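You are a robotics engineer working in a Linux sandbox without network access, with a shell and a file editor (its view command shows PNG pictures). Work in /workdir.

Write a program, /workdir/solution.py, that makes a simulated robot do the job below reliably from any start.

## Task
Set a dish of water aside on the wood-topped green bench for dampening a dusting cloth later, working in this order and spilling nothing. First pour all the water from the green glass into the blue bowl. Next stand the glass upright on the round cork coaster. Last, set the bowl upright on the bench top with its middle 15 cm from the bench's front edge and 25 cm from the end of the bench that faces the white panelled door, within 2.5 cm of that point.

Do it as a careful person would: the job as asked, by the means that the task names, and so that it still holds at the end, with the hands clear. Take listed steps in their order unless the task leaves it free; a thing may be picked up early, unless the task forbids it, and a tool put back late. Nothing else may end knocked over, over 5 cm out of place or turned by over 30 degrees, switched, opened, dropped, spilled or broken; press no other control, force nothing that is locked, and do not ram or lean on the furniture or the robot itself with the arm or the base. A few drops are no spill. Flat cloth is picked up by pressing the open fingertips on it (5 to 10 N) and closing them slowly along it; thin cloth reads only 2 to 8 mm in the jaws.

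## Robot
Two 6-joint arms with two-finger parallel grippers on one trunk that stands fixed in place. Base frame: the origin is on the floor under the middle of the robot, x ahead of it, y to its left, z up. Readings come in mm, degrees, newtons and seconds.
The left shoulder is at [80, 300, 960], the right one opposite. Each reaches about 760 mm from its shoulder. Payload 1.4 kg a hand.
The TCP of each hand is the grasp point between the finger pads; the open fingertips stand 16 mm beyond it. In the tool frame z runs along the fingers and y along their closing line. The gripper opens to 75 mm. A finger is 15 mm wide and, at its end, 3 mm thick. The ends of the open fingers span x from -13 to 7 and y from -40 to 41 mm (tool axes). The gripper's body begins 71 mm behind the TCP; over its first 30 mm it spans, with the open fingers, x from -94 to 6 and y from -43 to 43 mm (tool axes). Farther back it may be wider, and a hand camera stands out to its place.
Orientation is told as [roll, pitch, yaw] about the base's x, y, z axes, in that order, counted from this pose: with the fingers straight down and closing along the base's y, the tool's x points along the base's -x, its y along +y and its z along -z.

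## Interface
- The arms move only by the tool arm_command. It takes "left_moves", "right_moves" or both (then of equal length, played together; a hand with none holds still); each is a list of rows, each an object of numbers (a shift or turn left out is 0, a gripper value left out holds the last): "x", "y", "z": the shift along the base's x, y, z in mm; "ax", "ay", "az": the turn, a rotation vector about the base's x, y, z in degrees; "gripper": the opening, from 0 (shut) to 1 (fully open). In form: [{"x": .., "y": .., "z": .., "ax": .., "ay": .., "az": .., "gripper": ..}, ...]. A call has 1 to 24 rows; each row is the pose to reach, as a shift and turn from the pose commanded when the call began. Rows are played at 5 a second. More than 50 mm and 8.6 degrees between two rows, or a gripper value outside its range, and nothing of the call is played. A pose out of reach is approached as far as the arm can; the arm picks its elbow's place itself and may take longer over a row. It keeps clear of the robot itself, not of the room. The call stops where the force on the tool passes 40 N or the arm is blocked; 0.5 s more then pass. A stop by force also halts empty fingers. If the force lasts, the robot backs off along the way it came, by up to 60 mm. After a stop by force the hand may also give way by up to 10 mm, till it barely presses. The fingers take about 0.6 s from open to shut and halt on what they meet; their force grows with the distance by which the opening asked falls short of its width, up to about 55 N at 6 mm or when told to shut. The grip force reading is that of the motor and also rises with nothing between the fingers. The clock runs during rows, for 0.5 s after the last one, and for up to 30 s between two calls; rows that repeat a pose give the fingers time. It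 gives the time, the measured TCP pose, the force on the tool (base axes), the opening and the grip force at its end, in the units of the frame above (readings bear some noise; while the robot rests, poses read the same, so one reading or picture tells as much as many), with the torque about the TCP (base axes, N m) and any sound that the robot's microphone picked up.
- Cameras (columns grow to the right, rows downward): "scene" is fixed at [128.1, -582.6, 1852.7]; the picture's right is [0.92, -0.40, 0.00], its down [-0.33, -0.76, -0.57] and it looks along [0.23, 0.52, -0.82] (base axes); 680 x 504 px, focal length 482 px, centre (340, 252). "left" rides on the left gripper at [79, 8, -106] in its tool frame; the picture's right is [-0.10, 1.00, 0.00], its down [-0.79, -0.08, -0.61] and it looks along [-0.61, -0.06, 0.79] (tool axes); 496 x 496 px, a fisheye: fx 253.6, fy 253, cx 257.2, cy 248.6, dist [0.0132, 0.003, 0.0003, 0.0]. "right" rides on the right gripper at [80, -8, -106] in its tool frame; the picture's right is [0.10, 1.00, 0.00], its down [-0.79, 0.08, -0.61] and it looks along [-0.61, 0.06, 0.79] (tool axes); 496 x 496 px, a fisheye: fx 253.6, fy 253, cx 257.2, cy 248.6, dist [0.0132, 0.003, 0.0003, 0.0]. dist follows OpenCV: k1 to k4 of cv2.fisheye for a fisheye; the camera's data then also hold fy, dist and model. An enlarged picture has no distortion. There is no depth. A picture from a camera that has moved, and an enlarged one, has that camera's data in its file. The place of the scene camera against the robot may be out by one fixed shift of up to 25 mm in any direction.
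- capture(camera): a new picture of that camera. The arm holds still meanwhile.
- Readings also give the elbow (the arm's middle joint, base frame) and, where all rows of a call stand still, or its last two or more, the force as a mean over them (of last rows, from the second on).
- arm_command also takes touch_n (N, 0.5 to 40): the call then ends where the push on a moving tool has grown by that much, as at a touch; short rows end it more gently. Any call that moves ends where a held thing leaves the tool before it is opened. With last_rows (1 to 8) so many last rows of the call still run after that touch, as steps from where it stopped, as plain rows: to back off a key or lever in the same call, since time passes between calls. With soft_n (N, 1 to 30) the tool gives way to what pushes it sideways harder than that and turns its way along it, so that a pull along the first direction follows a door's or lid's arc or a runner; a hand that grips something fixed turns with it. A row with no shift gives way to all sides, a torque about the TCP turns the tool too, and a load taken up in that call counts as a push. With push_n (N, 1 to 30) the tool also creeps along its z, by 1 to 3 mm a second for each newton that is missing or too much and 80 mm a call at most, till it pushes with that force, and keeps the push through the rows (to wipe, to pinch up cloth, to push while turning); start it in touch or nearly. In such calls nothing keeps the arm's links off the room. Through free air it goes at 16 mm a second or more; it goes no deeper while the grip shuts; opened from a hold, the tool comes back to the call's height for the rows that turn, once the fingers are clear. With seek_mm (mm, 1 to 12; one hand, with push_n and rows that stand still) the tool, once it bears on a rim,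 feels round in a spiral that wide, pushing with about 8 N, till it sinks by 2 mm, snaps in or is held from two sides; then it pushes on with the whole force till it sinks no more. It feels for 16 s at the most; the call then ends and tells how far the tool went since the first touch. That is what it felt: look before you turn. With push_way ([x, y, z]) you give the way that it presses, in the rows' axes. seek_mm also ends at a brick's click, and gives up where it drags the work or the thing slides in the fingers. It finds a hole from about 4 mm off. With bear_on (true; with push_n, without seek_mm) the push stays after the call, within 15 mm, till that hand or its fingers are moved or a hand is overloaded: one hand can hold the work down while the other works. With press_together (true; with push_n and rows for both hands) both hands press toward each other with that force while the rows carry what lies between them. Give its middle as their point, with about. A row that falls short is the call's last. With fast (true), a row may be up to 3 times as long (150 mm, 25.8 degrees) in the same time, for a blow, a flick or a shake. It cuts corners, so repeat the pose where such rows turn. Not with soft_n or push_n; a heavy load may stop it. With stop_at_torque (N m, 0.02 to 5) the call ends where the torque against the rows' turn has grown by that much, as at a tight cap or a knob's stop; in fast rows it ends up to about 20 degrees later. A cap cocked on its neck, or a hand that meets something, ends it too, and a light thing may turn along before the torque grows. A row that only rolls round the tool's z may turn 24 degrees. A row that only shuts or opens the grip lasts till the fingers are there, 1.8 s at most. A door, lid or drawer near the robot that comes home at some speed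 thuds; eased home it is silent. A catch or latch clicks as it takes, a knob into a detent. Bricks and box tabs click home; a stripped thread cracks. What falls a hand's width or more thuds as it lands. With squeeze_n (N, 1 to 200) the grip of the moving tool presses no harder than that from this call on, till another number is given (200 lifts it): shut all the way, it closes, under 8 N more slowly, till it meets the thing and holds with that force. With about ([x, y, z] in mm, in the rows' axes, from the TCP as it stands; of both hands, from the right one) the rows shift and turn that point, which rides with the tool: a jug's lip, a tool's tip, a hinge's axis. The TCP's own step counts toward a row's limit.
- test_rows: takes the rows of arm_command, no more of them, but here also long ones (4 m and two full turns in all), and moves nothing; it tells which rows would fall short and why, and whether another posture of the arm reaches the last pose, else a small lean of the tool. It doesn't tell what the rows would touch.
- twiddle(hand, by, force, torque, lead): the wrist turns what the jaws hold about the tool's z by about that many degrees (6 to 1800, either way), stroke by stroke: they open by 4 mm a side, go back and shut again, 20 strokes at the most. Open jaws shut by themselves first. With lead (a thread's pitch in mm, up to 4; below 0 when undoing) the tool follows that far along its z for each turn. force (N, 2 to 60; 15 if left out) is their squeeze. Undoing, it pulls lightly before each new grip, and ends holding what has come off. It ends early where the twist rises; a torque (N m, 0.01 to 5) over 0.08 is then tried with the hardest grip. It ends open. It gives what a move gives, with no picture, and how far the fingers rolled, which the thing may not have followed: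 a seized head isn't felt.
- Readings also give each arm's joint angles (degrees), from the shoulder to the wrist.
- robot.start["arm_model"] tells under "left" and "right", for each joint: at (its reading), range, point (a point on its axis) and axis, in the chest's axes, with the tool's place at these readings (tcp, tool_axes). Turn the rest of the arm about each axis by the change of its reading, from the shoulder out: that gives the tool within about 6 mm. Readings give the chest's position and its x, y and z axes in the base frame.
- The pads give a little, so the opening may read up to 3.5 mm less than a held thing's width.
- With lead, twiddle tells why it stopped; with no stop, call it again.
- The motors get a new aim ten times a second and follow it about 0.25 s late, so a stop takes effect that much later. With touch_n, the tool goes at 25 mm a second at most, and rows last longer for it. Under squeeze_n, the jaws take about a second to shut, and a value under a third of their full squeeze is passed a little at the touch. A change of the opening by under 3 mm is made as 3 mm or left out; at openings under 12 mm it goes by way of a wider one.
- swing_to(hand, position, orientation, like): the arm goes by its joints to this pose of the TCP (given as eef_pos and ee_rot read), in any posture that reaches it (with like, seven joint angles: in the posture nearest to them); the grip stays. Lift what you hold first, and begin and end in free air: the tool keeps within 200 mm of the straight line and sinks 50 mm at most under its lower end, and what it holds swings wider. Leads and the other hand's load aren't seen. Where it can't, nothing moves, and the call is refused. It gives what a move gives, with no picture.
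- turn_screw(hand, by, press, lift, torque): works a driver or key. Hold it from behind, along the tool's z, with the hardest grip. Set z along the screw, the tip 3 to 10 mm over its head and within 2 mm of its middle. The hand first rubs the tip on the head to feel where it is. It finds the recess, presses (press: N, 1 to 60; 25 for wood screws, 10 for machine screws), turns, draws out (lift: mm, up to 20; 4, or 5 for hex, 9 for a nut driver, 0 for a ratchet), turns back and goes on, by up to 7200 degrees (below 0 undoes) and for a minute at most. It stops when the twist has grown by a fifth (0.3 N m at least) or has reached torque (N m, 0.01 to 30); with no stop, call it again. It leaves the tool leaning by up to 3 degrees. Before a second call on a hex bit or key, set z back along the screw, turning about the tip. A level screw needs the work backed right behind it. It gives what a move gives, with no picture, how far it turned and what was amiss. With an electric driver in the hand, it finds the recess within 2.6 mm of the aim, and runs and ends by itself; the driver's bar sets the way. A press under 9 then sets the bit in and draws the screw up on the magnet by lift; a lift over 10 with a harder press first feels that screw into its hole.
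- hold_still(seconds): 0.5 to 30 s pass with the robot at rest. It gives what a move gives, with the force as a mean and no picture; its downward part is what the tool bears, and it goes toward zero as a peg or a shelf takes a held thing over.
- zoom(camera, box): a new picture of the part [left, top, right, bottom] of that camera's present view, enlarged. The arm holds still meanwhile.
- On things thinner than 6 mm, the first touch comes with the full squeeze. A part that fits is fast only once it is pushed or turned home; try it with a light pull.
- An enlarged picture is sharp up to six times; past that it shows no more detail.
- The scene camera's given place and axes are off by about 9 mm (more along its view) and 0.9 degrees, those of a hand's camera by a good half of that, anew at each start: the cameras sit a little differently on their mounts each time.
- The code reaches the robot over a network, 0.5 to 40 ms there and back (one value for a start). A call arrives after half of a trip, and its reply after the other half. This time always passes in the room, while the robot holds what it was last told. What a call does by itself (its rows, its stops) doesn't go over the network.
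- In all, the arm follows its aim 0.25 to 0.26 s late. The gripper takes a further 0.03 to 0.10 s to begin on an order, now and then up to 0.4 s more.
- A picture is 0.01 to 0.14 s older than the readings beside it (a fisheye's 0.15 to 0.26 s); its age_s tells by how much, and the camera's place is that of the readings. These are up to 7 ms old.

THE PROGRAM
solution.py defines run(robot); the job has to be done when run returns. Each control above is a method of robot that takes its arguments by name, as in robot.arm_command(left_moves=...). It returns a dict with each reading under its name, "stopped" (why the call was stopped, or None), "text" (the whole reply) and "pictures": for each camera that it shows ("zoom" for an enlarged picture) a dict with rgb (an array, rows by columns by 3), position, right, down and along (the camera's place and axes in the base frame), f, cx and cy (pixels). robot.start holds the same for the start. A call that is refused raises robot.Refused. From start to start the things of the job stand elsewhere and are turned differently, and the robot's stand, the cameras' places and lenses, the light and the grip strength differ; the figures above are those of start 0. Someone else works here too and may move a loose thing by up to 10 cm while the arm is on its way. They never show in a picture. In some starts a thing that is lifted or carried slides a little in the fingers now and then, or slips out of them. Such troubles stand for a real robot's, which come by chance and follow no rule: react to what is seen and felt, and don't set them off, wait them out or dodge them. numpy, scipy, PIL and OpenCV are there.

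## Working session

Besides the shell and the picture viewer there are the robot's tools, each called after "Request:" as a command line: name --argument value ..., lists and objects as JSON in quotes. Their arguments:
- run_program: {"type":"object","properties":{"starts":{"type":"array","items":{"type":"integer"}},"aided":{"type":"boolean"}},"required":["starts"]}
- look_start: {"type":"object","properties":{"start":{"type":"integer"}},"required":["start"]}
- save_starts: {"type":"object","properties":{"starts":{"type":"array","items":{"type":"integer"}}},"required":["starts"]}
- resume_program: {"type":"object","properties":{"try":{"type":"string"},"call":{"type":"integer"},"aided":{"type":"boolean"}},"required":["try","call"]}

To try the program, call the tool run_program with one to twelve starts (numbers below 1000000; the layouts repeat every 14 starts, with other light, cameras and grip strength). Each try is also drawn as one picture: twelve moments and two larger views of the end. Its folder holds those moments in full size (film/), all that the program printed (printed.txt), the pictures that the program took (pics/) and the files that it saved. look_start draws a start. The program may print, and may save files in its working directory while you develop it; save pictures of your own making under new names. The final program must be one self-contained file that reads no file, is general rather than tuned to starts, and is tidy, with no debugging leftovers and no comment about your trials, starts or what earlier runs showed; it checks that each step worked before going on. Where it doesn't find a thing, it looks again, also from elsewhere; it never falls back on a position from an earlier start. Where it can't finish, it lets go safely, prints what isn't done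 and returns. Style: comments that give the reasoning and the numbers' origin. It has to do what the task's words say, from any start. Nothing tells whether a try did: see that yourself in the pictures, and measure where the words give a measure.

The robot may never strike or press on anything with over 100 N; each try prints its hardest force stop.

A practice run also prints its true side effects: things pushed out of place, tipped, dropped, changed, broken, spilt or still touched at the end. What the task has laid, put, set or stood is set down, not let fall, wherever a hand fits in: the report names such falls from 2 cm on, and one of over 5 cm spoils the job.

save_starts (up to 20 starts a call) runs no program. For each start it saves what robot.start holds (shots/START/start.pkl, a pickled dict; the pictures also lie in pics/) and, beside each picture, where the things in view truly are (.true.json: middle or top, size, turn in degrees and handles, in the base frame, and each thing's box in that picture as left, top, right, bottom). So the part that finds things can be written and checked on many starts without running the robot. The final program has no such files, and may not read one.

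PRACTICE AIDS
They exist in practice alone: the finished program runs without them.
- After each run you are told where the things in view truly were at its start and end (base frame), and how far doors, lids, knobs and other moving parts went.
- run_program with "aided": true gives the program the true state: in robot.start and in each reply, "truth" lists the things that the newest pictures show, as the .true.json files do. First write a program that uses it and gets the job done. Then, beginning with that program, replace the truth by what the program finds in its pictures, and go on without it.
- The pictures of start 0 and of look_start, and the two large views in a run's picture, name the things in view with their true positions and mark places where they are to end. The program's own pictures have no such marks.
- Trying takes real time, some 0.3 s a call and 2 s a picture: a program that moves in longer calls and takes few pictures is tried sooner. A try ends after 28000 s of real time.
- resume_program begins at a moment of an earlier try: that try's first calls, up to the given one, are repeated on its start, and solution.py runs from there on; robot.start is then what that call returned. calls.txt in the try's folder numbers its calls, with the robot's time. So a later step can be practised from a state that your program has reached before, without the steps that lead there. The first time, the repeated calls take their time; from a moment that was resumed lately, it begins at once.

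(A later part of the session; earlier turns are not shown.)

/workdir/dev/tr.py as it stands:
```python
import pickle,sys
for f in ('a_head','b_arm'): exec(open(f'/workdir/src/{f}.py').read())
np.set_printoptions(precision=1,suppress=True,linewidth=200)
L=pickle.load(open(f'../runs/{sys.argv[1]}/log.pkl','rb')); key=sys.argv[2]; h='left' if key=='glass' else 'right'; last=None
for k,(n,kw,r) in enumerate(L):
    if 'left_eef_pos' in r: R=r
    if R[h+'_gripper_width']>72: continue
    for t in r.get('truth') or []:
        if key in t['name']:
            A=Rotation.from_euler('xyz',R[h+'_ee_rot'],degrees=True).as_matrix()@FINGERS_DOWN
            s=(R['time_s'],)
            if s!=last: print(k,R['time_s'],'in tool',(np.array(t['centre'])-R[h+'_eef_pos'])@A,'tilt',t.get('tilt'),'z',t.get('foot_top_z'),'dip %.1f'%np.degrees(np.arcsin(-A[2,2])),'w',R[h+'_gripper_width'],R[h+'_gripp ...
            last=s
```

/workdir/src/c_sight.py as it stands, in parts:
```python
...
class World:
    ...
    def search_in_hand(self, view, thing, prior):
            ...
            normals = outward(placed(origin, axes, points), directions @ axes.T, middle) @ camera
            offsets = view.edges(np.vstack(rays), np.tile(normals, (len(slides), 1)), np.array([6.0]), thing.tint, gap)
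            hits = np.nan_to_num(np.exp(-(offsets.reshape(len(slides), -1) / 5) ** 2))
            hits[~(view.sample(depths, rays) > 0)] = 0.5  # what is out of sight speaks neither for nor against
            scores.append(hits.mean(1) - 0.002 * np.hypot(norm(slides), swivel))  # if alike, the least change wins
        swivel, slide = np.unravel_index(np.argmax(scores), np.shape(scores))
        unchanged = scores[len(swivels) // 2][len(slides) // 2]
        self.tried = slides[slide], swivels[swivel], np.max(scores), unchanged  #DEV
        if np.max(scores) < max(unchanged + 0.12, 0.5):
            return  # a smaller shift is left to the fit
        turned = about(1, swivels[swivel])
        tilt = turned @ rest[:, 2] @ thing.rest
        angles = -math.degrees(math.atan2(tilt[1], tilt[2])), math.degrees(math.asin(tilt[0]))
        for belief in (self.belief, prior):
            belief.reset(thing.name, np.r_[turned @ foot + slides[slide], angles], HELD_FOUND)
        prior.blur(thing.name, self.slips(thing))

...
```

```bash
cd /workdir; sed -i 's/max(unchanged + 0.12, 0.5)/max(unchanged + 0.2, 0.5)/' src/c_sight.py; awk '$1>=186 && $1<=218' runs/024_start214/log.txt | cut -c1-150; cd dev; python3 tr.py 024_start214 glass | tail -14 | cut -c1-120
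```

```text
186 go left miss 6.4 -> 6.4 w 2.42 width 66.0
188 look ('scene', 'left')  gla+[-13.1 -0.5 -0.9] H(h 100.8 dip 4.1 z 107.1 tilt 2.3) bow+[-12.6 -0.4  0. ] can+[-13.1 -2.6 -0. ] coa+[-13.4 -1.7 -0.1
191 go left miss 12.4 -> 0.5 w 3.10 width 66.0
193 look ('scene', 'left')  gla+[-13.3 -0.3 -1.6] H(h 100.8 dip 3.9 z 86.5 tilt 1.6) bow+[-12.6 -0.4 -0. ] can+[-13.2 -2.6  0. ] coa-[-13.4 -1.7 -0.1]
195 go left miss 9.2 -> 4.9 w 2.91 width 66.0
197 look ('scene', 'left')  gla+[-12.8 -0.4 -0.5] H(h 101.0 dip 4.0 z 72.5 tilt 2.4) bow+[-12.6 -0.4 -0. ] can+[-13.2 -2.6  0. ] coa-[-13.4 -1.7 -0.1]
198 go left miss 6.8 -> 6.8 w 2.91 width 66.0
200 look ('scene', 'left')  gla+[-13.6 -3.  -0.2] H(h 100.3 dip 2.8 z 55.8 tilt 2.1) bow+[-12.6 -0.4  0. ] can-[-13.2 -2.6  0. ] coa-[-13.4 -1.7 -0.1]
201 go left miss 5.1 -> 5.1 w 2.91 width 66.0
203 look ('scene', 'left')  gla+[-11.9 -2.3 -12.5] H(h 100.0 dip 0.8 z 19.5 tilt 2.8) bow+[-12.6 -0.4 -0. ] can+[-13.1 -2.4 -0. ] coa+[-13.2 -1.5 -0.1
207 go left miss 12.7 -> 6.1 w 3.54 width 66.0
208 go left miss 2.4 -> 2.4 w 3.54 width 66.0
209 down [ 1.4  0.4 -3.7] 66.0
213 go left miss 13.2 -> 3.7 w 0.00 width 75.1
215 go left miss 3.1 -> 3.1 w 0.00 width 75.1
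216 go left miss 2.0 -> 2.0 w 0.00 width 75.1
218 look_at left  gla+[-17.1 -3.2 -0.5] bow+[-13.6 -1.2  0. ] can+[-14.  -2.9 -0. ] coa+[-14.2 -2.4  0. ]
218 placed glass [5.2 3.2 0. ]
218 take right bowl dip 36 spin 10 [-0. -0. -1.] 1
189 310.3 in tool [56.6  2.3 10.9] tilt 4 z [996.0, 1132.0] dip -2.5 w 66.0 57.5
190 311.4 in tool [56.9  2.8 10.9] tilt 1 z [971.0, 1103.0] dip 0.3 w 66.0 57.4
191 313.0 in tool [55.9  2.4 11.8] tilt 3 z [985.0, 1120.0] dip -1.1 w 66.0 57.2
194 316.9 in tool [55.7  0.6 12.2] tilt 4 z [976.0, 1111.0] dip -1.7 w 66.0 57.9
195 318.0 in tool [56.4  1.  12.2] tilt 3 z [971.0, 1106.0] dip -1.5 w 66.0 57.6
198 321.7 in tool [55.4  1.9 13. ] tilt 4 z [953.0, 1089.0] dip -1.7 w 66.0 58.0
201 325.4 in tool [59.9  1.5  8.1] tilt 2 z [918.0, 1052.0] dip -0.2 w 66.0 57.8
204 328.2 in tool [56.7  0.7 10. ] tilt 4 z [914.0, 1051.0] dip -1.8 w 66.0 57.6
205 329.8 in tool [56.2  1.  10.7] tilt 6 z [938.0, 1077.0] dip -3.6 w 66.0 57.6
206 331.4 in tool [55.1  1.  11. ] tilt 4 z [919.0, 1056.0] dip -2.1 w 66.0 57.8
207 333.1 in tool [55.3  1.4  9.5] tilt 6 z [934.0, 1073.0] dip -3.5 w 66.0 57.8
208 335.2 in tool [55.5  2.7 12. ] tilt 5 z [911.0, 1049.0] dip -3.0 w 66.0 57.5
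209 337.8 in tool [54.   1.3 11.1] tilt 5 z [904.0, 1042.0] dip -3.0 w 66.0 58.1
210 338.9 in tool [54.   2.1 11.6] tilt 5 z [904.0, 1042.0] dip -3.0 w 66.0 57.9
```

```bash
cd /workdir && ls && wc -l src/*.py dev/devlog.py && cat build.sh && cat src/a_head.py src/b_arm.py
```

```text
build.sh
dev
pics
runs
shots
solution.py
src
start0
tmp
  119 src/a_head.py
  260 src/b_arm.py
  582 src/c_sight.py
  277 src/d_plan.py
  387 src/e_job.py
   38 dev/devlog.py
 1663 total
cd /workdir; cat src/a_head.py src/b_arm.py src/c_sight.py src/d_plan.py src/e_job.py dev/devlog.py > solution.py; python3 -c "import ast;ast.parse(open('/workdir/solution.py').read())"
"""Pour the green glass into the blue bowl, stand the glass on the coaster, set the bowl aside.

The left hand takes the glass from the side and the right hand takes the bowl by its rim.
Things are found by fitting their known outlines to the pictures of all three cameras at
once, and are looked for afresh before every step, since someone may have moved them.
Units: mm, degrees, newtons, in the base frame unless "tool frame" is said.
"""
import math

import cv2
import numpy as np
from numpy.lib.stride_tricks import sliding_window_view
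from scipy.sparse.csgraph import dijkstra
from scipy.spatial.distance import cdist
from scipy.spatial.transform import Rotation

UP = np.array([0.0, 0.0, 1.0])


class GiveUp(Exception):
    """A step cannot be done safely."""


class Interrupted(Exception):
    """A move went wrong: the hand met something, fell short, or is losing what it holds."""


class Changed(Exception):
    """Something is no longer where the plan took it to be."""


# ---------------------------------------------------------------- geometry

def norm(v):
    return np.linalg.norm(v, axis=-1)


def unit(v):
    v = np.asarray(v, float)
    return v / norm(v)[..., None]


def turn(vector):
    """Matrices of rotation vectors."""
    vector = np.radians(np.asarray(vector, float))
    return Rotation.from_rotvec(vector.reshape(-1, 3)).as_matrix().reshape(vector.shape + (3,))


def turn_of(matrix):
    return np.degrees(Rotation.from_matrix(matrix).as_rotvec())


def about(axis, angle):
    """Matrices of turns about the x, y or z axis (0, 1, 2)."""
    angle = np.radians(angle)
    i, j = (axis + 1) % 3, (axis + 2) % 3
    matrix = np.zeros(np.shape(angle) + (3, 3))
    matrix[..., axis, axis] = 1
    matrix[..., i, i] = matrix[..., j, j] = np.cos(angle)
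    matrix[..., j, i] = np.sin(angle)
    matrix[..., i, j] = -matrix[..., j, i]
    return matrix


def apply(matrix, vector):
    return (matrix @ np.asarray(vector, float)[..., None])[..., 0]


def placed(origin, axes, points):
    """A body's points in the frame in which its origin and axes are given."""
    return origin[..., None, :] + points @ np.swapaxes(axes, -1, -2)


def heading(azimuth):
    """Level unit vectors."""
    return about(2, azimuth)[..., 0]


def azimuth_of(vector):
    return np.degrees(np.arctan2(vector[..., 1], vector[..., 0]))


def angle_between(a, b):
    return np.degrees(np.arccos(np.clip(np.sum(unit(a) * unit(b), -1), -1, 1)))


def circle(count):
    return heading(np.arange(count) * 360 / count)


def grid(*values):
    """All combinations, one a row."""
    return np.stack(np.meshgrid(*values, indexing="ij"), -1).reshape(-1, len(values)).astype(float)


def ramp(value, zero, one):
    return np.clip((value - zero) / (one - zero), 0, 1)


def to_box(points, box):
    """Distances to a box given by its low and high corner, negative inside."""
    beyond = np.maximum(box[0] - points, points - box[1])
    return norm(np.maximum(beyond, 0)) + np.minimum(beyond.max(-1), 0)


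def to_post(points, foot, radius, height):
    """The same for an upright cylinder."""
    across, above = norm((points - foot)[..., :2]) - radius, points[..., 2] - foot[2] - height
    return np.hypot(np.maximum(across, 0), np.maximum(above, 0)) + np.minimum(np.maximum(across, above), 0)


FINGERS_DOWN = np.diag([-1.0, 1.0, -1.0])  # the tool's axes at roll = pitch = yaw = 0


def tool_axes(yaw, dip):
    """Fingers toward the azimuth yaw, dip degrees below level, closing level, camera underneath."""
    return about(2, yaw) @ about(1, np.asarray(dip) - 90) @ FINGERS_DOWN


# ---------------------------------------------------------------- the arms

# Link sizes and joint ranges of robot.start["arm_model"]. The joints are counted here as base
# yaw, shoulder, elbow, wrist pitch, wrist swing and roll, with the same signs for both arms.
UPPER_ARM = 264.0
FOREARM = np.array([245.0, 0.0, 60.0])
WRIST_LINK = 74.0
WRIST_TO_TCP = np.array([44.0, 0.0, 166.3])
JOINT_LOW = np.array([-140.0, -88.0, 14.0, -88.0, -88.0, -118.0])  # elbow 14 = stretched straight
JOINT_HIGH = np.array([140.0, 118.0, 175.0, 88.0, 88.0, 118.0])

# How far the joints trail their command: N m per radian under a load, and degrees by friction
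# (about two thirds of the lag read in free moves, so that making up for it never overshoots).
STIFFNESS = np.array([80.0, 80.0, 80.0, 13.5, 11.0, 11.0])
FRICTION = np.array([0.2, 0.35, 0.55, 0.45, 0.3, 0.3])

ROW_MM, ROW_DEGREES, CALL_ROWS = 45.0, 8.0, 24  # just inside the limits of arm_command
JAW_MM = 75.0


class Posture:
    """Forward kinematics of one arm (side +1 left, -1 right) for any number of joint sets."""

    def __init__(self, side, q, shift=0.0):
        yaw, lean, bend, pitch, swing, roll = np.moveaxis(np.asarray(q, float), -1, 0)
        self.side = side
        self.plane = about(2, yaw)
        self.shoulder = np.array([60.0, 300.0 * side, 960.0]) + shift + 20 * self.plane[..., 0]
        self.elbow = self.shoulder + UPPER_ARM * (self.plane @ about(1, lean))[..., 2]
        self.wrist = self.elbow + self.plane @ about(1, lean + bend - 90) @ FOREARM
        self.link = self.plane @ about(1, lean + bend + pitch - 90)
        self.knuckle = self.wrist + WRIST_LINK * self.link[..., 0]
        self.axes = self.link @ about(2, swing) @ tool_axes(0, 0) @ about(2, roll)
        self.tcp = self.knuckle + self.axes @ WRIST_TO_TCP

    def joints(self):
        """A point on each joint's axis, and that axis."""
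        across = self.plane[..., 1]
        points = (self.shoulder - 20 * self.plane[..., 0], self.shoulder, self.elbow, self.wrist,
                  self.knuckle, self.knuckle)
        axes = (self.plane[..., 2], across, across, across, self.link[..., 2], self.axes[..., 2])
        return np.stack(points, -2), np.stack(axes, -2)

    def balls(self, width):
        """Middles and radii of balls that cover the hand (as in hand_balls) and then the arm."""
        hand = hand_balls(self.side, width)
        links = [(self.knuckle + 60 * self.link[..., 2], 45), (self.wrist, 50), (self.elbow, 55)]
        links += [(self.wrist + k / 5 * (self.elbow - self.wrist), 44) for k in range(1, 5)]
        links += [(self.elbow + k / 4 * (self.shoulder - self.elbow), 48) for k in range(1, 5)]
        middles = [placed(self.tcp, self.axes, hand[:, :3]), np.stack([link[0] for link in links], -2)]
        return np.concatenate(middles, -2), np.r_[hand[:, 3], [link[1] for link in links]]


FINGER_BALLS, GRIPPER_BALLS, HAND_BALLS = 14, 27, 32  # the first so many balls of an arm


def hand_balls(side, width):
    """Rows of x, y, z, radius in the tool frame: the given sizes of the gripper, and its looks."""
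    finger = [(-3, 2, 7, 10), (-10, 5, -10, 15), (-8, 10, -32, 16), (-35, 8, -30, 16),
              (-10, 14, -52, 17), (-42, 14, -52, 17), (-80, 14, -55, 17)]
    fingers = [(x, sign * (y + width / 2), z, radius) for sign in (1, -1) for x, y, z, radius in finger]
    rail = [(x, y, -78, 19) for x in (-8, -46, -84) for y in (-32, 0, 32)]
    motor = [(-44, 0, -115, 34), (-44, 0, -145, 34), (-44, 0, -175, 42), (-84, 0, -100, 22)]
    camera = [(x, 4 * side, -124, 12) for x in (5, 25, 45, 65)] + [(88, 8 * side, -120, 17)]
    return np.array(fingers + rail + motor + camera, float)


def joints_for(side, tcp, axes):
    """Inverse kinematics, elbow up. Toward a pose that is too far away the arm is stretched straight."""
    knuckle = tcp - axes @ WRIST_TO_TCP - np.array([60.0, 300.0 * side, 960.0])
    yaw = azimuth_of(knuckle)
    fingers = apply(about(2, -yaw), axes[..., 2])
    swing = np.degrees(np.arcsin(np.clip(fingers[..., 1], -1, 1)))
    dip = np.arctan2(-fingers[..., 2], fingers[..., 0])
    out = norm(knuckle[..., :2]) - WRIST_LINK * np.cos(dip) - 20
    up = knuckle[..., 2] + WRIST_LINK * np.sin(dip)
    span, fore = np.hypot(out, up), norm(FOREARM)
    lift = np.arccos(np.clip((UPPER_ARM ** 2 + span ** 2 - fore ** 2) / (2 * UPPER_ARM * span), -1, 1))
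    inner = np.arccos(np.clip((UPPER_ARM ** 2 + fore ** 2 - span ** 2) / (2 * UPPER_ARM * fore), -1, 1))
    lean = 90 - np.degrees(np.arctan2(up, out) + lift)
    bend = 180 + np.degrees(math.atan2(FOREARM[2], FOREARM[0]) - inner)
    unrolled = tool_axes(yaw, np.degrees(dip))[..., 0]
    roll = np.degrees(np.arctan2(-np.sum(unrolled * axes[..., 1], -1), np.sum(unrolled * axes[..., 0], -1)))
    return np.stack(np.broadcast_arrays(yaw, lean, bend, np.degrees(dip) - lean - bend + 90, swing, roll), -1)


def joint_room(q):
    """Degrees to the nearest end of a joint's range; negative for a pose that cannot be taken."""
    return np.minimum(q - JOINT_LOW, JOINT_HIGH - q).min(-1)


def resample(side, path, step_mm, step_degrees):
    """A joint path cut into rows of even pace that start and end gently."""
    path = np.asarray(path, float)
    knots = np.arange(len(path))
    fine = np.linspace(0, knots[-1], 20 * knots[-1] + 1)
    dense = np.stack([np.interp(fine, knots, column) for column in path.T], -1)
    pose = Posture(side, dense)
    shift = norm(np.diff(pose.tcp, axis=0)) / step_mm
    twist = norm(turn_of(pose.axes[1:] @ pose.axes[:-1].transpose(0, 2, 1))) / step_degrees
    done = np.r_[0, np.cumsum(np.maximum(shift, twist) + 1e-9)]
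    count = int(math.ceil(done[-1])) + 2
    pace = np.minimum(np.minimum(np.arange(1, count + 1), np.arange(count, 0, -1)), 3)
    marks = np.cumsum(pace) / pace.sum() * done[-1]
    return np.stack([np.interp(marks, done, column) for column in dense.T], -1)


class Link:
    """The robot, and its newest readings."""

    def __init__(self, robot):
        self.robot = robot
        self.readings = robot.start

    def call(self, name, **arguments):
        reply = getattr(self.robot, name)(**arguments)
        if "left_eef_pos" in reply:
            self.readings = reply
        return reply


class Arm:
    """Moves one arm so that its readings, not just its commands, follow a path of joint angles."""

    def __init__(self, link, name):
        self.link, self.name = link, name
        self.side = 1 if name == "left" else -1
        self.commanded = self.pose
        self.weight = 0.0  # of what the hand carries ...
        self.weight_at = np.zeros(3)  # ... and where it acts, tool frame
        self.trim = np.zeros(6)  # joint lag that the sag model leaves unexplained
        self.offset, self.shift = np.zeros(6), np.zeros(3)  # true against read: joints, and the whole arm

    @property
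    def pose(self):
        readings = self.link.readings
        axes = Rotation.from_euler("xyz", readings[self.name + "_ee_rot"], degrees=True).as_matrix()
        return np.array(readings[self.name + "_eef_pos"], float), axes @ FINGERS_DOWN

    @property
    def q(self):
        angles = np.array(self.link.readings[self.name + "_joint angles"], float)
        mirror = self.side
        return np.array([-mirror * angles[0], angles[1], angles[3], angles[4],
                         mirror * (angles[5] - 90), -mirror * angles[6]])

    @property
    def width(self):
        return self.link.readings[self.name + "_gripper_width"]

    def posture(self, q=None):
        """Where the arm truly is at the joint readings q."""
        return Posture(self.side, (self.q if q is None else q) + self.offset, self.shift)

    def joints_for(self, tcp, axes):
        """The joint readings at which the tool truly has this pose."""
        return joints_for(self.side, tcp - self.shift, axes) - self.offset

    def sag(self, q):
        """Degrees by which each joint gives way per newton carried."""
        pose = Posture(self.side, q)
        points, axes = pose.joints()
        lever = ((pose.tcp + pose.axes @ self.weight_at)[..., None, :] - points) / 1000
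        return np.degrees(np.sum(axes * np.cross(lever, -UP), -1) / STIFFNESS)

    def _call(self, name, **arguments):
        stopped = self.link.call(name, **arguments)["stopped"]
        if stopped:
            # The robot has moved its command to where the tool was then, so a load has sunk
            # since, and may have come to rest on something.
            self.commanded, self.trim, self.weight = None, np.zeros(6), 0.7 * self.weight
            raise Interrupted(stopped)

    def _swing(self, q):
        """Rows count from the commanded pose; where that is not known, an absolute move sets it."""
        pose = Posture(self.side, q)
        angles = Rotation.from_matrix(pose.axes @ FINGERS_DOWN).as_euler("xyz", degrees=True)
        try:
            self._call("swing_to", hand=self.name, position=pose.tcp.tolist(), orientation=angles.tolist(),
                       like=list(self.link.readings[self.name + "_joint angles"]))
            self.commanded = pose.tcp, pose.axes
        except self.link.robot.Refused:
            self.commanded = self.pose

    def _command(self, targets):
        """Play commanded joint sets as rows, splitting any step that is too long for one row."""
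        targets = np.clip(targets, JOINT_LOW + 0.5, JOINT_HIGH - 0.5)
        if self.commanded is None:
            self._swing(targets[0])
        poses = [self.commanded]
        for q in targets:
            pose = Posture(self.side, q)
            tcp, axes = poses[-1]
            shift, twist = pose.tcp - tcp, turn_of(pose.axes @ axes.T)
            parts = int(max(norm(shift) / ROW_MM, norm(twist) / ROW_DEGREES)) + 1
            poses += [(tcp + shift * k / parts, turn(twist * k / parts) @ axes) for k in range(1, parts + 1)]
        for chunk in np.array_split(np.arange(1, len(poses)), math.ceil((len(poses) - 1) / CALL_ROWS)):
            tcp, axes = self.commanded
            rows = [dict(zip(("x", "y", "z", "ax", "ay", "az"),
                             np.r_[poses[k][0] - tcp, turn_of(poses[k][1] @ axes.T)].tolist())) for k in chunk]
            self._call("arm_command", **{self.name + "_moves": rows})
            self.commanded = poses[chunk[-1]]

    def play(self, rows, weight=None):
        """Follow joint sets, one a row, with the weight borne changing evenly to the one given."""
        rows = np.asarray(rows, float)
        weights = np.linspace(self.weight, self.weight if weight is None else weight, len(rows) + 1)[1:]
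        sags = weights[:, None] * self.sag(rows)
        aims = rows - sags - self.trim
        lead, leads = np.zeros(6), []  # each joint is led by its friction while it moves
        for step in np.diff(np.vstack([self.q, rows]), axis=0):
            lead = np.clip(lead + 4 * step, -FRICTION, FRICTION)
            leads.append(lead)
        targets = aims + leads
        for piece in np.array_split(np.arange(len(rows)), math.ceil(len(rows) / (CALL_ROWS - 4))):
            last = piece[-1]
            # At the end the lead comes off, or the joint would creep on. But a call that ends with
            # the tool truly 80 mm off its command counts as blocked; where the sag comes near to
            # that, the arm comes down from a little above, so that its friction bears half a newton.
            tail = [targets[last], aims[last]]
            if norm(Posture(self.side, aims[last]).tcp - self.posture(rows[last]).tcp) > 55:
                tail = aims[last] + np.outer([-2.5, -2.5, -0.5, 1.5], np.clip(sags[last], -FRICTION, FRICTION))
            self.weight = weights[last]
            self._command(np.vstack([targets[piece], tail]))

    def miss(self, q):
        """How far the tool is from the pose of q; a degree counts as 2 mm, as at the hand's camera."""
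        pose, (tcp, axes) = Posture(self.side, q), self.pose
        return max(norm(pose.tcp - tcp), 2 * norm(turn_of(pose.axes @ axes.T)))

    def settle(self, q, within):
        for _ in range(3):
            if self.miss(q) <= within:
                return
            self.learn(q)
            self.play([q])

    def learn(self, q):
        """Take the lag behind q into account: first as a wrong weight, the rest joint by joint."""
        lag = np.clip(self.q - q, -4, 4)
        if self.weight:
            sag = self.sag(q)
            extra = float(sag @ lag / (sag @ sag))
            self.weight = max(self.weight + extra, 0.1)
            lag = lag - extra * sag
        self.trim = np.clip(self.trim + 0.8 * lag, -2.5, 2.5)

    def move(self, path, step_mm=30, step_degrees=6, within=None):
        """Go along a joint path from where the arm is."""
        path = np.vstack([self.q, np.reshape(path, (-1, 6))])
        if not self.weight and np.abs(path[-1] - path[0]).max() > 20:
            self.trim = np.zeros(6)
        self.play(resample(self.side, path, step_mm, step_degrees))
        if within:
            self.settle(path[-1], within)

    def grip(self, width):
        self._call("arm_command", **{self.name + "_moves": [{"gripper": width / JAW_MM}] * 2})
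```

```bash
cd /workdir && sed -n 1,330p src/c_sight.py
```

```text
# ---------------------------------------------------------------- what things look like

# The bench frame has its origin on the top at the front corner by the door, x to the wall and y
# along the front edge. The robot faces the bench, with the door to its right. Sizes of the
# furniture and of the things are measured from their outlines in pictures.
BENCH_HEIGHT, BENCH_DEPTH, BENCH_SLAB = 900.0, 576.5, 30.0
WORK_LENGTH = 1150.0  # of the bench from the door end that is within the arms' reach
PRESS = np.array([[(180, 962, 0), (550, 1105, 22)],  # the can press that is fixed to it: corners of its board,
                  [(208, 987, 0), (550, 1085, 112)],  # its body
                  [(440, 987, 0), (550, 1085, 600)]], float)  # and its lever

# Straight stretches of an open finger's outline as its hand's camera sees it, tool frame.
FINGER_EDGES = np.array([[(-33.4, 37.5, -21.7), (-12.0, 37.5, 9.8)],
                         [(6.5, 39.9, 12.9), (6.5, 43.5, -7.6)],
                         [(6.5, 46.0, -16.3), (6.5, 56.6, -41.7)]])

# A tint is a set of weights on log red, green and blue that gives more inside an outline than
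# outside it, and the pixels by which the blurred edge then reads too far in.
WOOD_TINT, FINGER_TINT = ((1.0, -1.0, 0.0), 0.4), ((-0.1, -0.1, -0.1), 0.0)
STRIPE = 11.0  # wider than the pale band round the bowl, which must not pass for its rim


class Thing:
    """A round thing, given as rings of (radius, height)."""

    def __init__(self, name, rings, tint, widths=None):
        self.name, self.rings, self.tint = name, np.array(rings, float), tint
        self.widths = widths  # the least and the most that the fingers read when they hold it
        self.radius, self.height = self.rings.max(0)
        self.flat = self.height < 10
        self.holder = None  # the arm in whose tool frame its pose is kept, else the base frame
        self.rest = np.eye(3)  # its axes in that frame, but for a small estimated tilt
        self.known = False
        self.seen = self.missed = False  # in the last look: found; place in plain view but empty

    @property
    def lost(self):
        return self.missed and not self.seen

    def fits(self, width):
        return self.widths[0] < width < self.widths[1]

    def surface(self, count):
        return np.concatenate([radius * circle(count) + height * UP for radius, height in self.rings])

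    def rim_points(self, feet, eye):
        """For many standing places at once, 24 points round the outline and the way out of it at each."""
        middles = feet + self.height / 2 * UP
        ray = unit(middles - eye)[:, None]
        side = unit(np.cross(ray, UP) + 1e-9)
        turns = circle(12) @ about(2, 15).T
        out = turns[:, :1] * side + turns[:, 1:2] * np.cross(side, ray)
        radial = out * [1, 1, 0]
        rings = self.rings[np.argmax(out[..., 2:] * self.rings[:, 1] + norm(radial)[..., None] * self.rings[:, 0], -1)]
        points = feet[:, None] + rings[..., 1:] * UP + rings[..., :1] * unit(radial)
        points, out = (np.concatenate([a, (a + np.roll(a, 1, 1)) / 2], 1)
                       for a in (points, unit(radial if self.flat else out)))
        if self.flat:
            points = feet[:, None] + self.radius * unit(out) + self.height * UP
        return points, unit(out)

    def outline(self, eye, count=48):
        """Points evenly spread along the outline seen from eye, and its direction there; own frame."""
        points = self.surface(72)
        ahead = unit(points.mean(0) - eye)
        side = unit(np.cross(ahead, UP) + 1e-9)
        depth = np.maximum((points - eye) @ ahead, 1.0)
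        flat = (points - eye) @ np.transpose([side, np.cross(ahead, side)]) / depth[:, None]
        hull = cv2.convexHull((1000 * flat).astype(np.float32), returnPoints=False)[:, 0]
        following = np.roll(hull, -1)
        done = np.r_[0, np.cumsum(norm(flat[following] - flat[hull]))]
        part, k = np.modf(np.interp((np.arange(count) + 0.5) / count * done[-1], done, np.arange(len(done))))
        start, end = points[hull[k.astype(int)]], points[following[k.astype(int)]]
        return start + part[:, None] * (end - start), end - start


def outward(rays, directions, middle):
    """Unit vectors across an outline and across the rays to it, away from the body's middle."""
    normals = unit(np.cross(directions, rays))
    return -normals * np.sign(normals @ middle)[:, None]


def colour_maps(logs, wood):
    """How much each pixel looks like each thing, 0 to 1.

    Hues are log ratios counted from those of the bench's wood, which takes out the camera's
    colour cast. As (green/red, blue/green) they are about: glass (0.5, 0), bowl (0.55, 0.75),
    the can's print (1, 0.4), its lid and all that is grey (0.25, 0.35), cupboard (0.37, 0.3).
    Cork is barely yellower than the wood, but brighter, and is told by the step at its rim.
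    """
    green, blue = logs[..., 1] - logs[..., 0] - wood[0], logs[..., 2] - logs[..., 1] - wood[1]
    return {"bench": ramp(green, 0.16, 0.06),
            "glass": ramp(green - blue, 0.1, 0.25) * ramp(blue, 0.32, 0.2),
            "bowl": ramp(blue, 0.42, 0.58) * ramp(green, 0.1, 0.3),
            "can": ramp(blue, 0.15, 0.25) * ramp(blue, 0.6, 0.5) * (0.8 + 0.2 * ramp(green, 0.45, 0.7)),
            "coaster": (logs[..., 1] + 2 * np.clip(green, -0.1, 0.08)) / 0.15}


class View:
    """One picture, with its lens."""

    def __init__(self, camera, picture, wood=None):
        self.camera = camera
        self.origin = np.array(picture["position"], float)
        self.axes = Rotation.from_matrix(np.transpose([picture[k] for k in ("right", "down", "along")])).as_matrix()
        self.focus = np.array([picture["f"], picture.get("fy", picture["f"])])
        self.centre = np.array([picture["cx"], picture["cy"]])
        self.bend = picture["dist"] if picture.get("model") == "fisheye" else None
        # The blur takes out the grain, and the 4 keeps the logarithms of dark pixels tame.
        self.colour = cv2.GaussianBlur(picture["rgb"].astype(np.float32), (0, 0), 0.7) + 4
        if self.bend is not None:
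            rows, columns = np.indices(self.colour.shape[:2])
            self.colour[np.hypot(columns - self.centre[0], rows - self.centre[1]) > 280] = np.nan  # unlit corners
        logs = np.log(self.colour)
        if wood is None:  # the bench is the reddest wide surface in the room
            hues = np.diff(logs[np.isfinite(logs[..., 0])], axis=-1)
            wood = np.median(hues[hues[:, 0] < np.percentile(hues[:, 0], 4) + 0.06], 0).astype(np.float32)
        self.wood = wood
        self.maps = colour_maps(logs, wood)

    def pixels(self, rays):
        across, depth = rays[..., :2], rays[..., 2:]
        if self.bend is None:
            return self.centre + self.focus * across / np.maximum(depth, 1e-3 * norm(rays)[..., None])
        radius = norm(across)[..., None] + 1e-12
        angle = np.arctan2(radius, depth)
        return self.centre + self.focus * across / radius * angle * np.polyval([*self.bend[::-1], 1], angle ** 2)

    def sample(self, image, rays):
        """Values of an image along rays given as a table; NaN outside the picture."""
        return cv2.remap(image, self.pixels(rays).astype(np.float32), None, cv2.INTER_LINEAR,
                         borderMode=cv2.BORDER_CONSTANT, borderValue=(np.nan,) * 4)

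    def edges(self, rays, normals, spans, tint, gap):
        """Pixels outward along each normal to where the tint steps down, not to come back within
        a gap of so many pixels; NaN where it doesn't."""
        half, more = int(2 * spans.max()) + 7, int(2 * gap)
        offsets = np.arange(-half, half + 1 + more) / 2
        angles = offsets[:, None] / self.focus[0]
        colours = self.sample(self.colour, rays[:, None] * np.cos(angles) + normals[:, None] * np.sin(angles))
        values = np.log(colours) @ tint[0]
        beyond = np.fmax.reduce(sliding_window_view(values[:, 10:-2], more + 1, 1), -1)
        places = offsets[6:2 * half - 5]
        steps = np.nan_to_num(values[:, 2:len(places) + 2] - beyond)
        nearness = np.exp(-(places / spans[:, None]) ** 2) * (np.abs(places) <= spans[:, None])
        rows, best = np.arange(len(rays)), np.argmax(steps * nearness, 1)
        # Colours mix linearly across a blurred edge, so the share of the inner one places it finely.
        window = colours[rows[:, None], best[:, None] + np.arange(13)]
        window = window - window[:, -1:]
        share = np.sum(window * window[:, :1], -1) / (np.sum(window[:, :1] ** 2, -1) + 1e-6)
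        found = places[best] + (np.clip(share, 0, 1).sum(1) - 6.5) / 2 + tint[1]
        return np.where(steps[rows, best] > 0.07, found, np.nan)


# ---------------------------------------------------------------- where things are

class Belief:
    """A joint Gaussian estimate of named groups of numbers."""

    def __init__(self):
        self.mean, self.cov, self.index = np.zeros(0), np.zeros((0, 0)), {}

    def copy(self):
        twin = Belief()
        twin.mean, twin.cov, twin.index = self.mean.copy(), self.cov.copy(), self.index
        return twin

    def reset(self, name, mean, sigma):
        if name not in self.index:
            self.index[name] = np.arange(len(sigma)) + len(self.mean)
            self.mean, self.cov = np.pad(self.mean, (0, len(sigma))), np.pad(self.cov, (0, len(sigma)))
        i = self.index[name]
        self.mean[i] = mean
        self.cov[i] = self.cov[:, i] = 0
        self.blur(name, sigma)

    def blur(self, name, sigma):
        """Allow for changes: one spread for each number, or rows of numbers that change together."""
        changes = np.diag(sigma) if np.ndim(sigma) == 1 else sigma
        self.cov[np.ix_(self.index[name], self.index[name])] += changes.T @ changes

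    def given(self, slopes, values, weights):
        """The estimate after measurements values = slopes @ numbers, and how badly they fit it."""
        known = np.linalg.inv(self.cov)
        surprise = values - slopes @ self.mean
        after = self.copy()
        after.cov = np.linalg.inv(known + (slopes.T * weights) @ slopes)
        step = after.cov @ (slopes.T @ (weights * surprise))
        after.mean += step
        return after, step @ known @ step + weights @ (surprise - slopes @ step) ** 2


# Spreads of a thing's foot (x, y, z) and tilt (two angles): as a search places it, and of a change.
STANDING_FOUND, STANDING_MOVED = np.array([6, 6, 0.3, 0.05, 0.05]), np.array([50, 50, 0.3, 0.05, 0.05])
HELD_FOUND = np.array([2, 3, 2, 1.5, 1.5])
OUTLINE_BIAS = 1.0  # pixels


class World:
    """Keeps one estimate of the bench, the things, the cameras' mounts and the arms' errors.

    An arm's readings are off by some degrees in each joint and by a shift of the whole arm.
    The bench's edges and the things' outlines, seen from several postures, tell these errors,
    and the fingers' outlines tell how each camera sits on its hand.
    """

    def __init__(self, link, arms):
        self.link, self.arms = link, {arm.name: arm for arm in arms}
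        self.glass = Thing("glass", [(27.7, -1), (33.9, 131)], ((-1.0, 1.4, -0.4), 0.9), (56, 69))
        self.bowl = Thing("bowl", [(29, 0), (42, 12), (54, 22), (57, 32), (65.2, 63)],
                          ((-0.8, 0.0, 0.3), 0.5), (1.5, 16))
        self.can = Thing("can", [(31.6, 7), (32.7, 105), (26.7, 123)], ((-1.0, 1.0, 0.0), 0.0))
        self.coaster = Thing("coaster", [(48, 5.5)], ((-1.0, 2.0, 0.0), 0.5))
        self.things = [self.glass, self.bowl, self.can, self.coaster]
        self.front_known = self.end_known = False
        self.wood, self.mounts, self.last_q = {}, {}, {}
        self.belief = Belief()
        # Till it is seen, the bench is taken to be as near as can be: just beyond hands that hang below its top.
        fingertips = np.array([arm.pose[0] for arm in arms])
        front = np.max(fingertips[fingertips[:, 2] < BENCH_HEIGHT, 0] + 40, initial=300)
        self.belief.reset("bench", (front, -450, 0), (200, 200, 1))  # front, end, yaw
        self.belief.reset("scene", 0, (15, 15, 15, 0.8, 0.8, 0.8))  # shift, turn
        for arm in arms:
            (tcp, axes), view = arm.pose, View(arm.name, link.robot.start["pictures"][arm.name])
            self.mounts[arm.name] = (view.origin - tcp) @ axes, axes.T @ view.axes
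            self.last_q[arm.name] = arm.q
            self.belief.reset(arm.name, 0, (0.7, 0.6, 0.7, 3, 2, 2.5, 12, 6, 5))  # joints, shift
            self.belief.reset(arm.name + " camera", 0, (5, 5, 5, 0.4, 0.4, 0.4))
        for thing in self.things:
            self.belief.reset(thing.name, 0, STANDING_MOVED)

    # Frames are (origin, axes), worked out for the estimate or for a whole table of its variants.

    def numbers(self, name, state=None):
        return (self.belief.mean if state is None else state)[..., self.belief.index[name]]

    def frame(self, body, state=None):
        """Of the bench, a tool or a thing."""
        numbers = self.numbers(body if isinstance(body, str) else body.name, state)
        if body == "bench":
            return numbers * [1, 1, 0] + BENCH_HEIGHT * UP, about(2, numbers[..., 2])
        if isinstance(body, Arm):
            posture = Posture(body.side, body.q + numbers[..., :6], numbers[..., 6:])
            return posture.tcp, posture.axes
        foot, axes = self.own_pose(body, state)
        if body.holder:
            tcp, tool = self.frame(body.holder, state)
            return tcp + apply(tool, foot), tool @ axes
        return foot, axes

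    def own_pose(self, thing, state=None):
        numbers = self.numbers(thing.name, state)
        return numbers[..., :3], thing.rest @ about(0, numbers[..., 3]) @ about(1, numbers[..., 4])

    def foot(self, thing):
        return self.frame(thing)[0].copy()

    def in_bench(self, points):
        origin, axes = self.frame("bench")
        return (points - origin) @ axes

    def on_bench(self, x, y):
        origin, axes = self.frame("bench")
        return origin + np.multiply.outer(x, axes[:, 0]) + np.multiply.outer(y, axes[:, 1])

    def ground(self, points):
        """The points dropped onto the bench, or onto the coaster where that lies under them."""
        points = np.array(points, float)
        on_coaster = self.coaster.known & (norm((points - self.foot(self.coaster))[..., :2]) < self.coaster.radius)
        points[..., 2] = BENCH_HEIGHT + self.coaster.height * on_coaster
        return points

    def camera(self, view, state=None):
        if view.camera == "scene":
            numbers = self.numbers("scene", state)
            return view.origin + numbers[..., :3], turn(numbers[..., 3:]) @ view.axes
        numbers = self.numbers(view.camera + " camera", state)
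        (tcp, tool), (place, axes) = self.frame(self.arms[view.camera], state), self.mounts[view.camera]
        return tcp + apply(tool, place + numbers[..., :3]), tool @ turn(numbers[..., 3:]) @ axes

    def rays(self, view, points):
        origin, axes = self.camera(view)
        return (points - origin) @ axes

    def attach(self, thing, arm, spin):
        """From now on the thing rides with this arm's tool; its own x now heads toward spin."""
        foot, (tcp, tool) = self.foot(thing), self.frame(arm)
        thing.holder, thing.rest = arm, tool.T @ about(2, spin)
        self.belief.reset(thing.name, np.r_[(foot - tcp) @ tool, 0, 0], HELD_FOUND)

    def slips(self, thing):
        """How a held thing may creep between two looks: by 2.5 degrees about the pads, and by a mm or two."""
        foot, rest = self.own_pose(thing)
        swivel = 2.5 * np.r_[np.radians([foot[2], 0, -foot[0]]), rest[1, :2]]
        return np.array([swivel, np.r_[2 * rest[:, 2], 0, 0], *np.diag([1, 0.3, 1, 0.3, 0.3])])

    def detach(self, thing):
        """From now on the thing stands where it is."""
        foot = self.ground(self.foot(thing))
        thing.holder, thing.rest = None, np.eye(3)
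        self.belief.reset(thing.name, np.r_[foot, 0, 0], STANDING_FOUND)

    def look(self, *cameras):
        """Take a picture with each camera and bring the estimate up to date."""
        for thing in self.things:
            thing.seen = thing.missed = False
            if thing.holder:
                self.belief.blur(thing.name, self.slips(thing))
        for arm in self.arms.values():
            # Play and bending change the errors a little from one posture to the next.
            change = min(np.abs(arm.q - self.last_q[arm.name]).max() / 30, 1) ** 0.5
            self.belief.blur(arm.name, change * np.array([0.1, 0.1, 0.1, 0.5, 0.5, 0.5, 0.5, 0.5, 0.5]))
            self.last_q[arm.name] = arm.q
        for camera in cameras:
            view = View(camera, self.link.call("capture", camera=camera)["pictures"][camera], self.wood.get(camera))
            self.wood[camera] = view.wood
            self.study(view)
        for arm in self.arms.values():
            arm.offset, arm.shift = np.split(self.numbers(arm.name), [6])

    def study(self, view):
        if not self.front_known:
            self.front_known = view.camera == "scene" and self.find_bench_edge(view, 0)
            if not self.front_known:
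                return
        for thing in self.things:  # blur and contrast make a whole outline read too wide or too narrow
            self.belief.reset(thing.name + " outline", 0, [OUTLINE_BIAS])
        prior = self.belief.copy()
        self.fit(view, [], prior)
```

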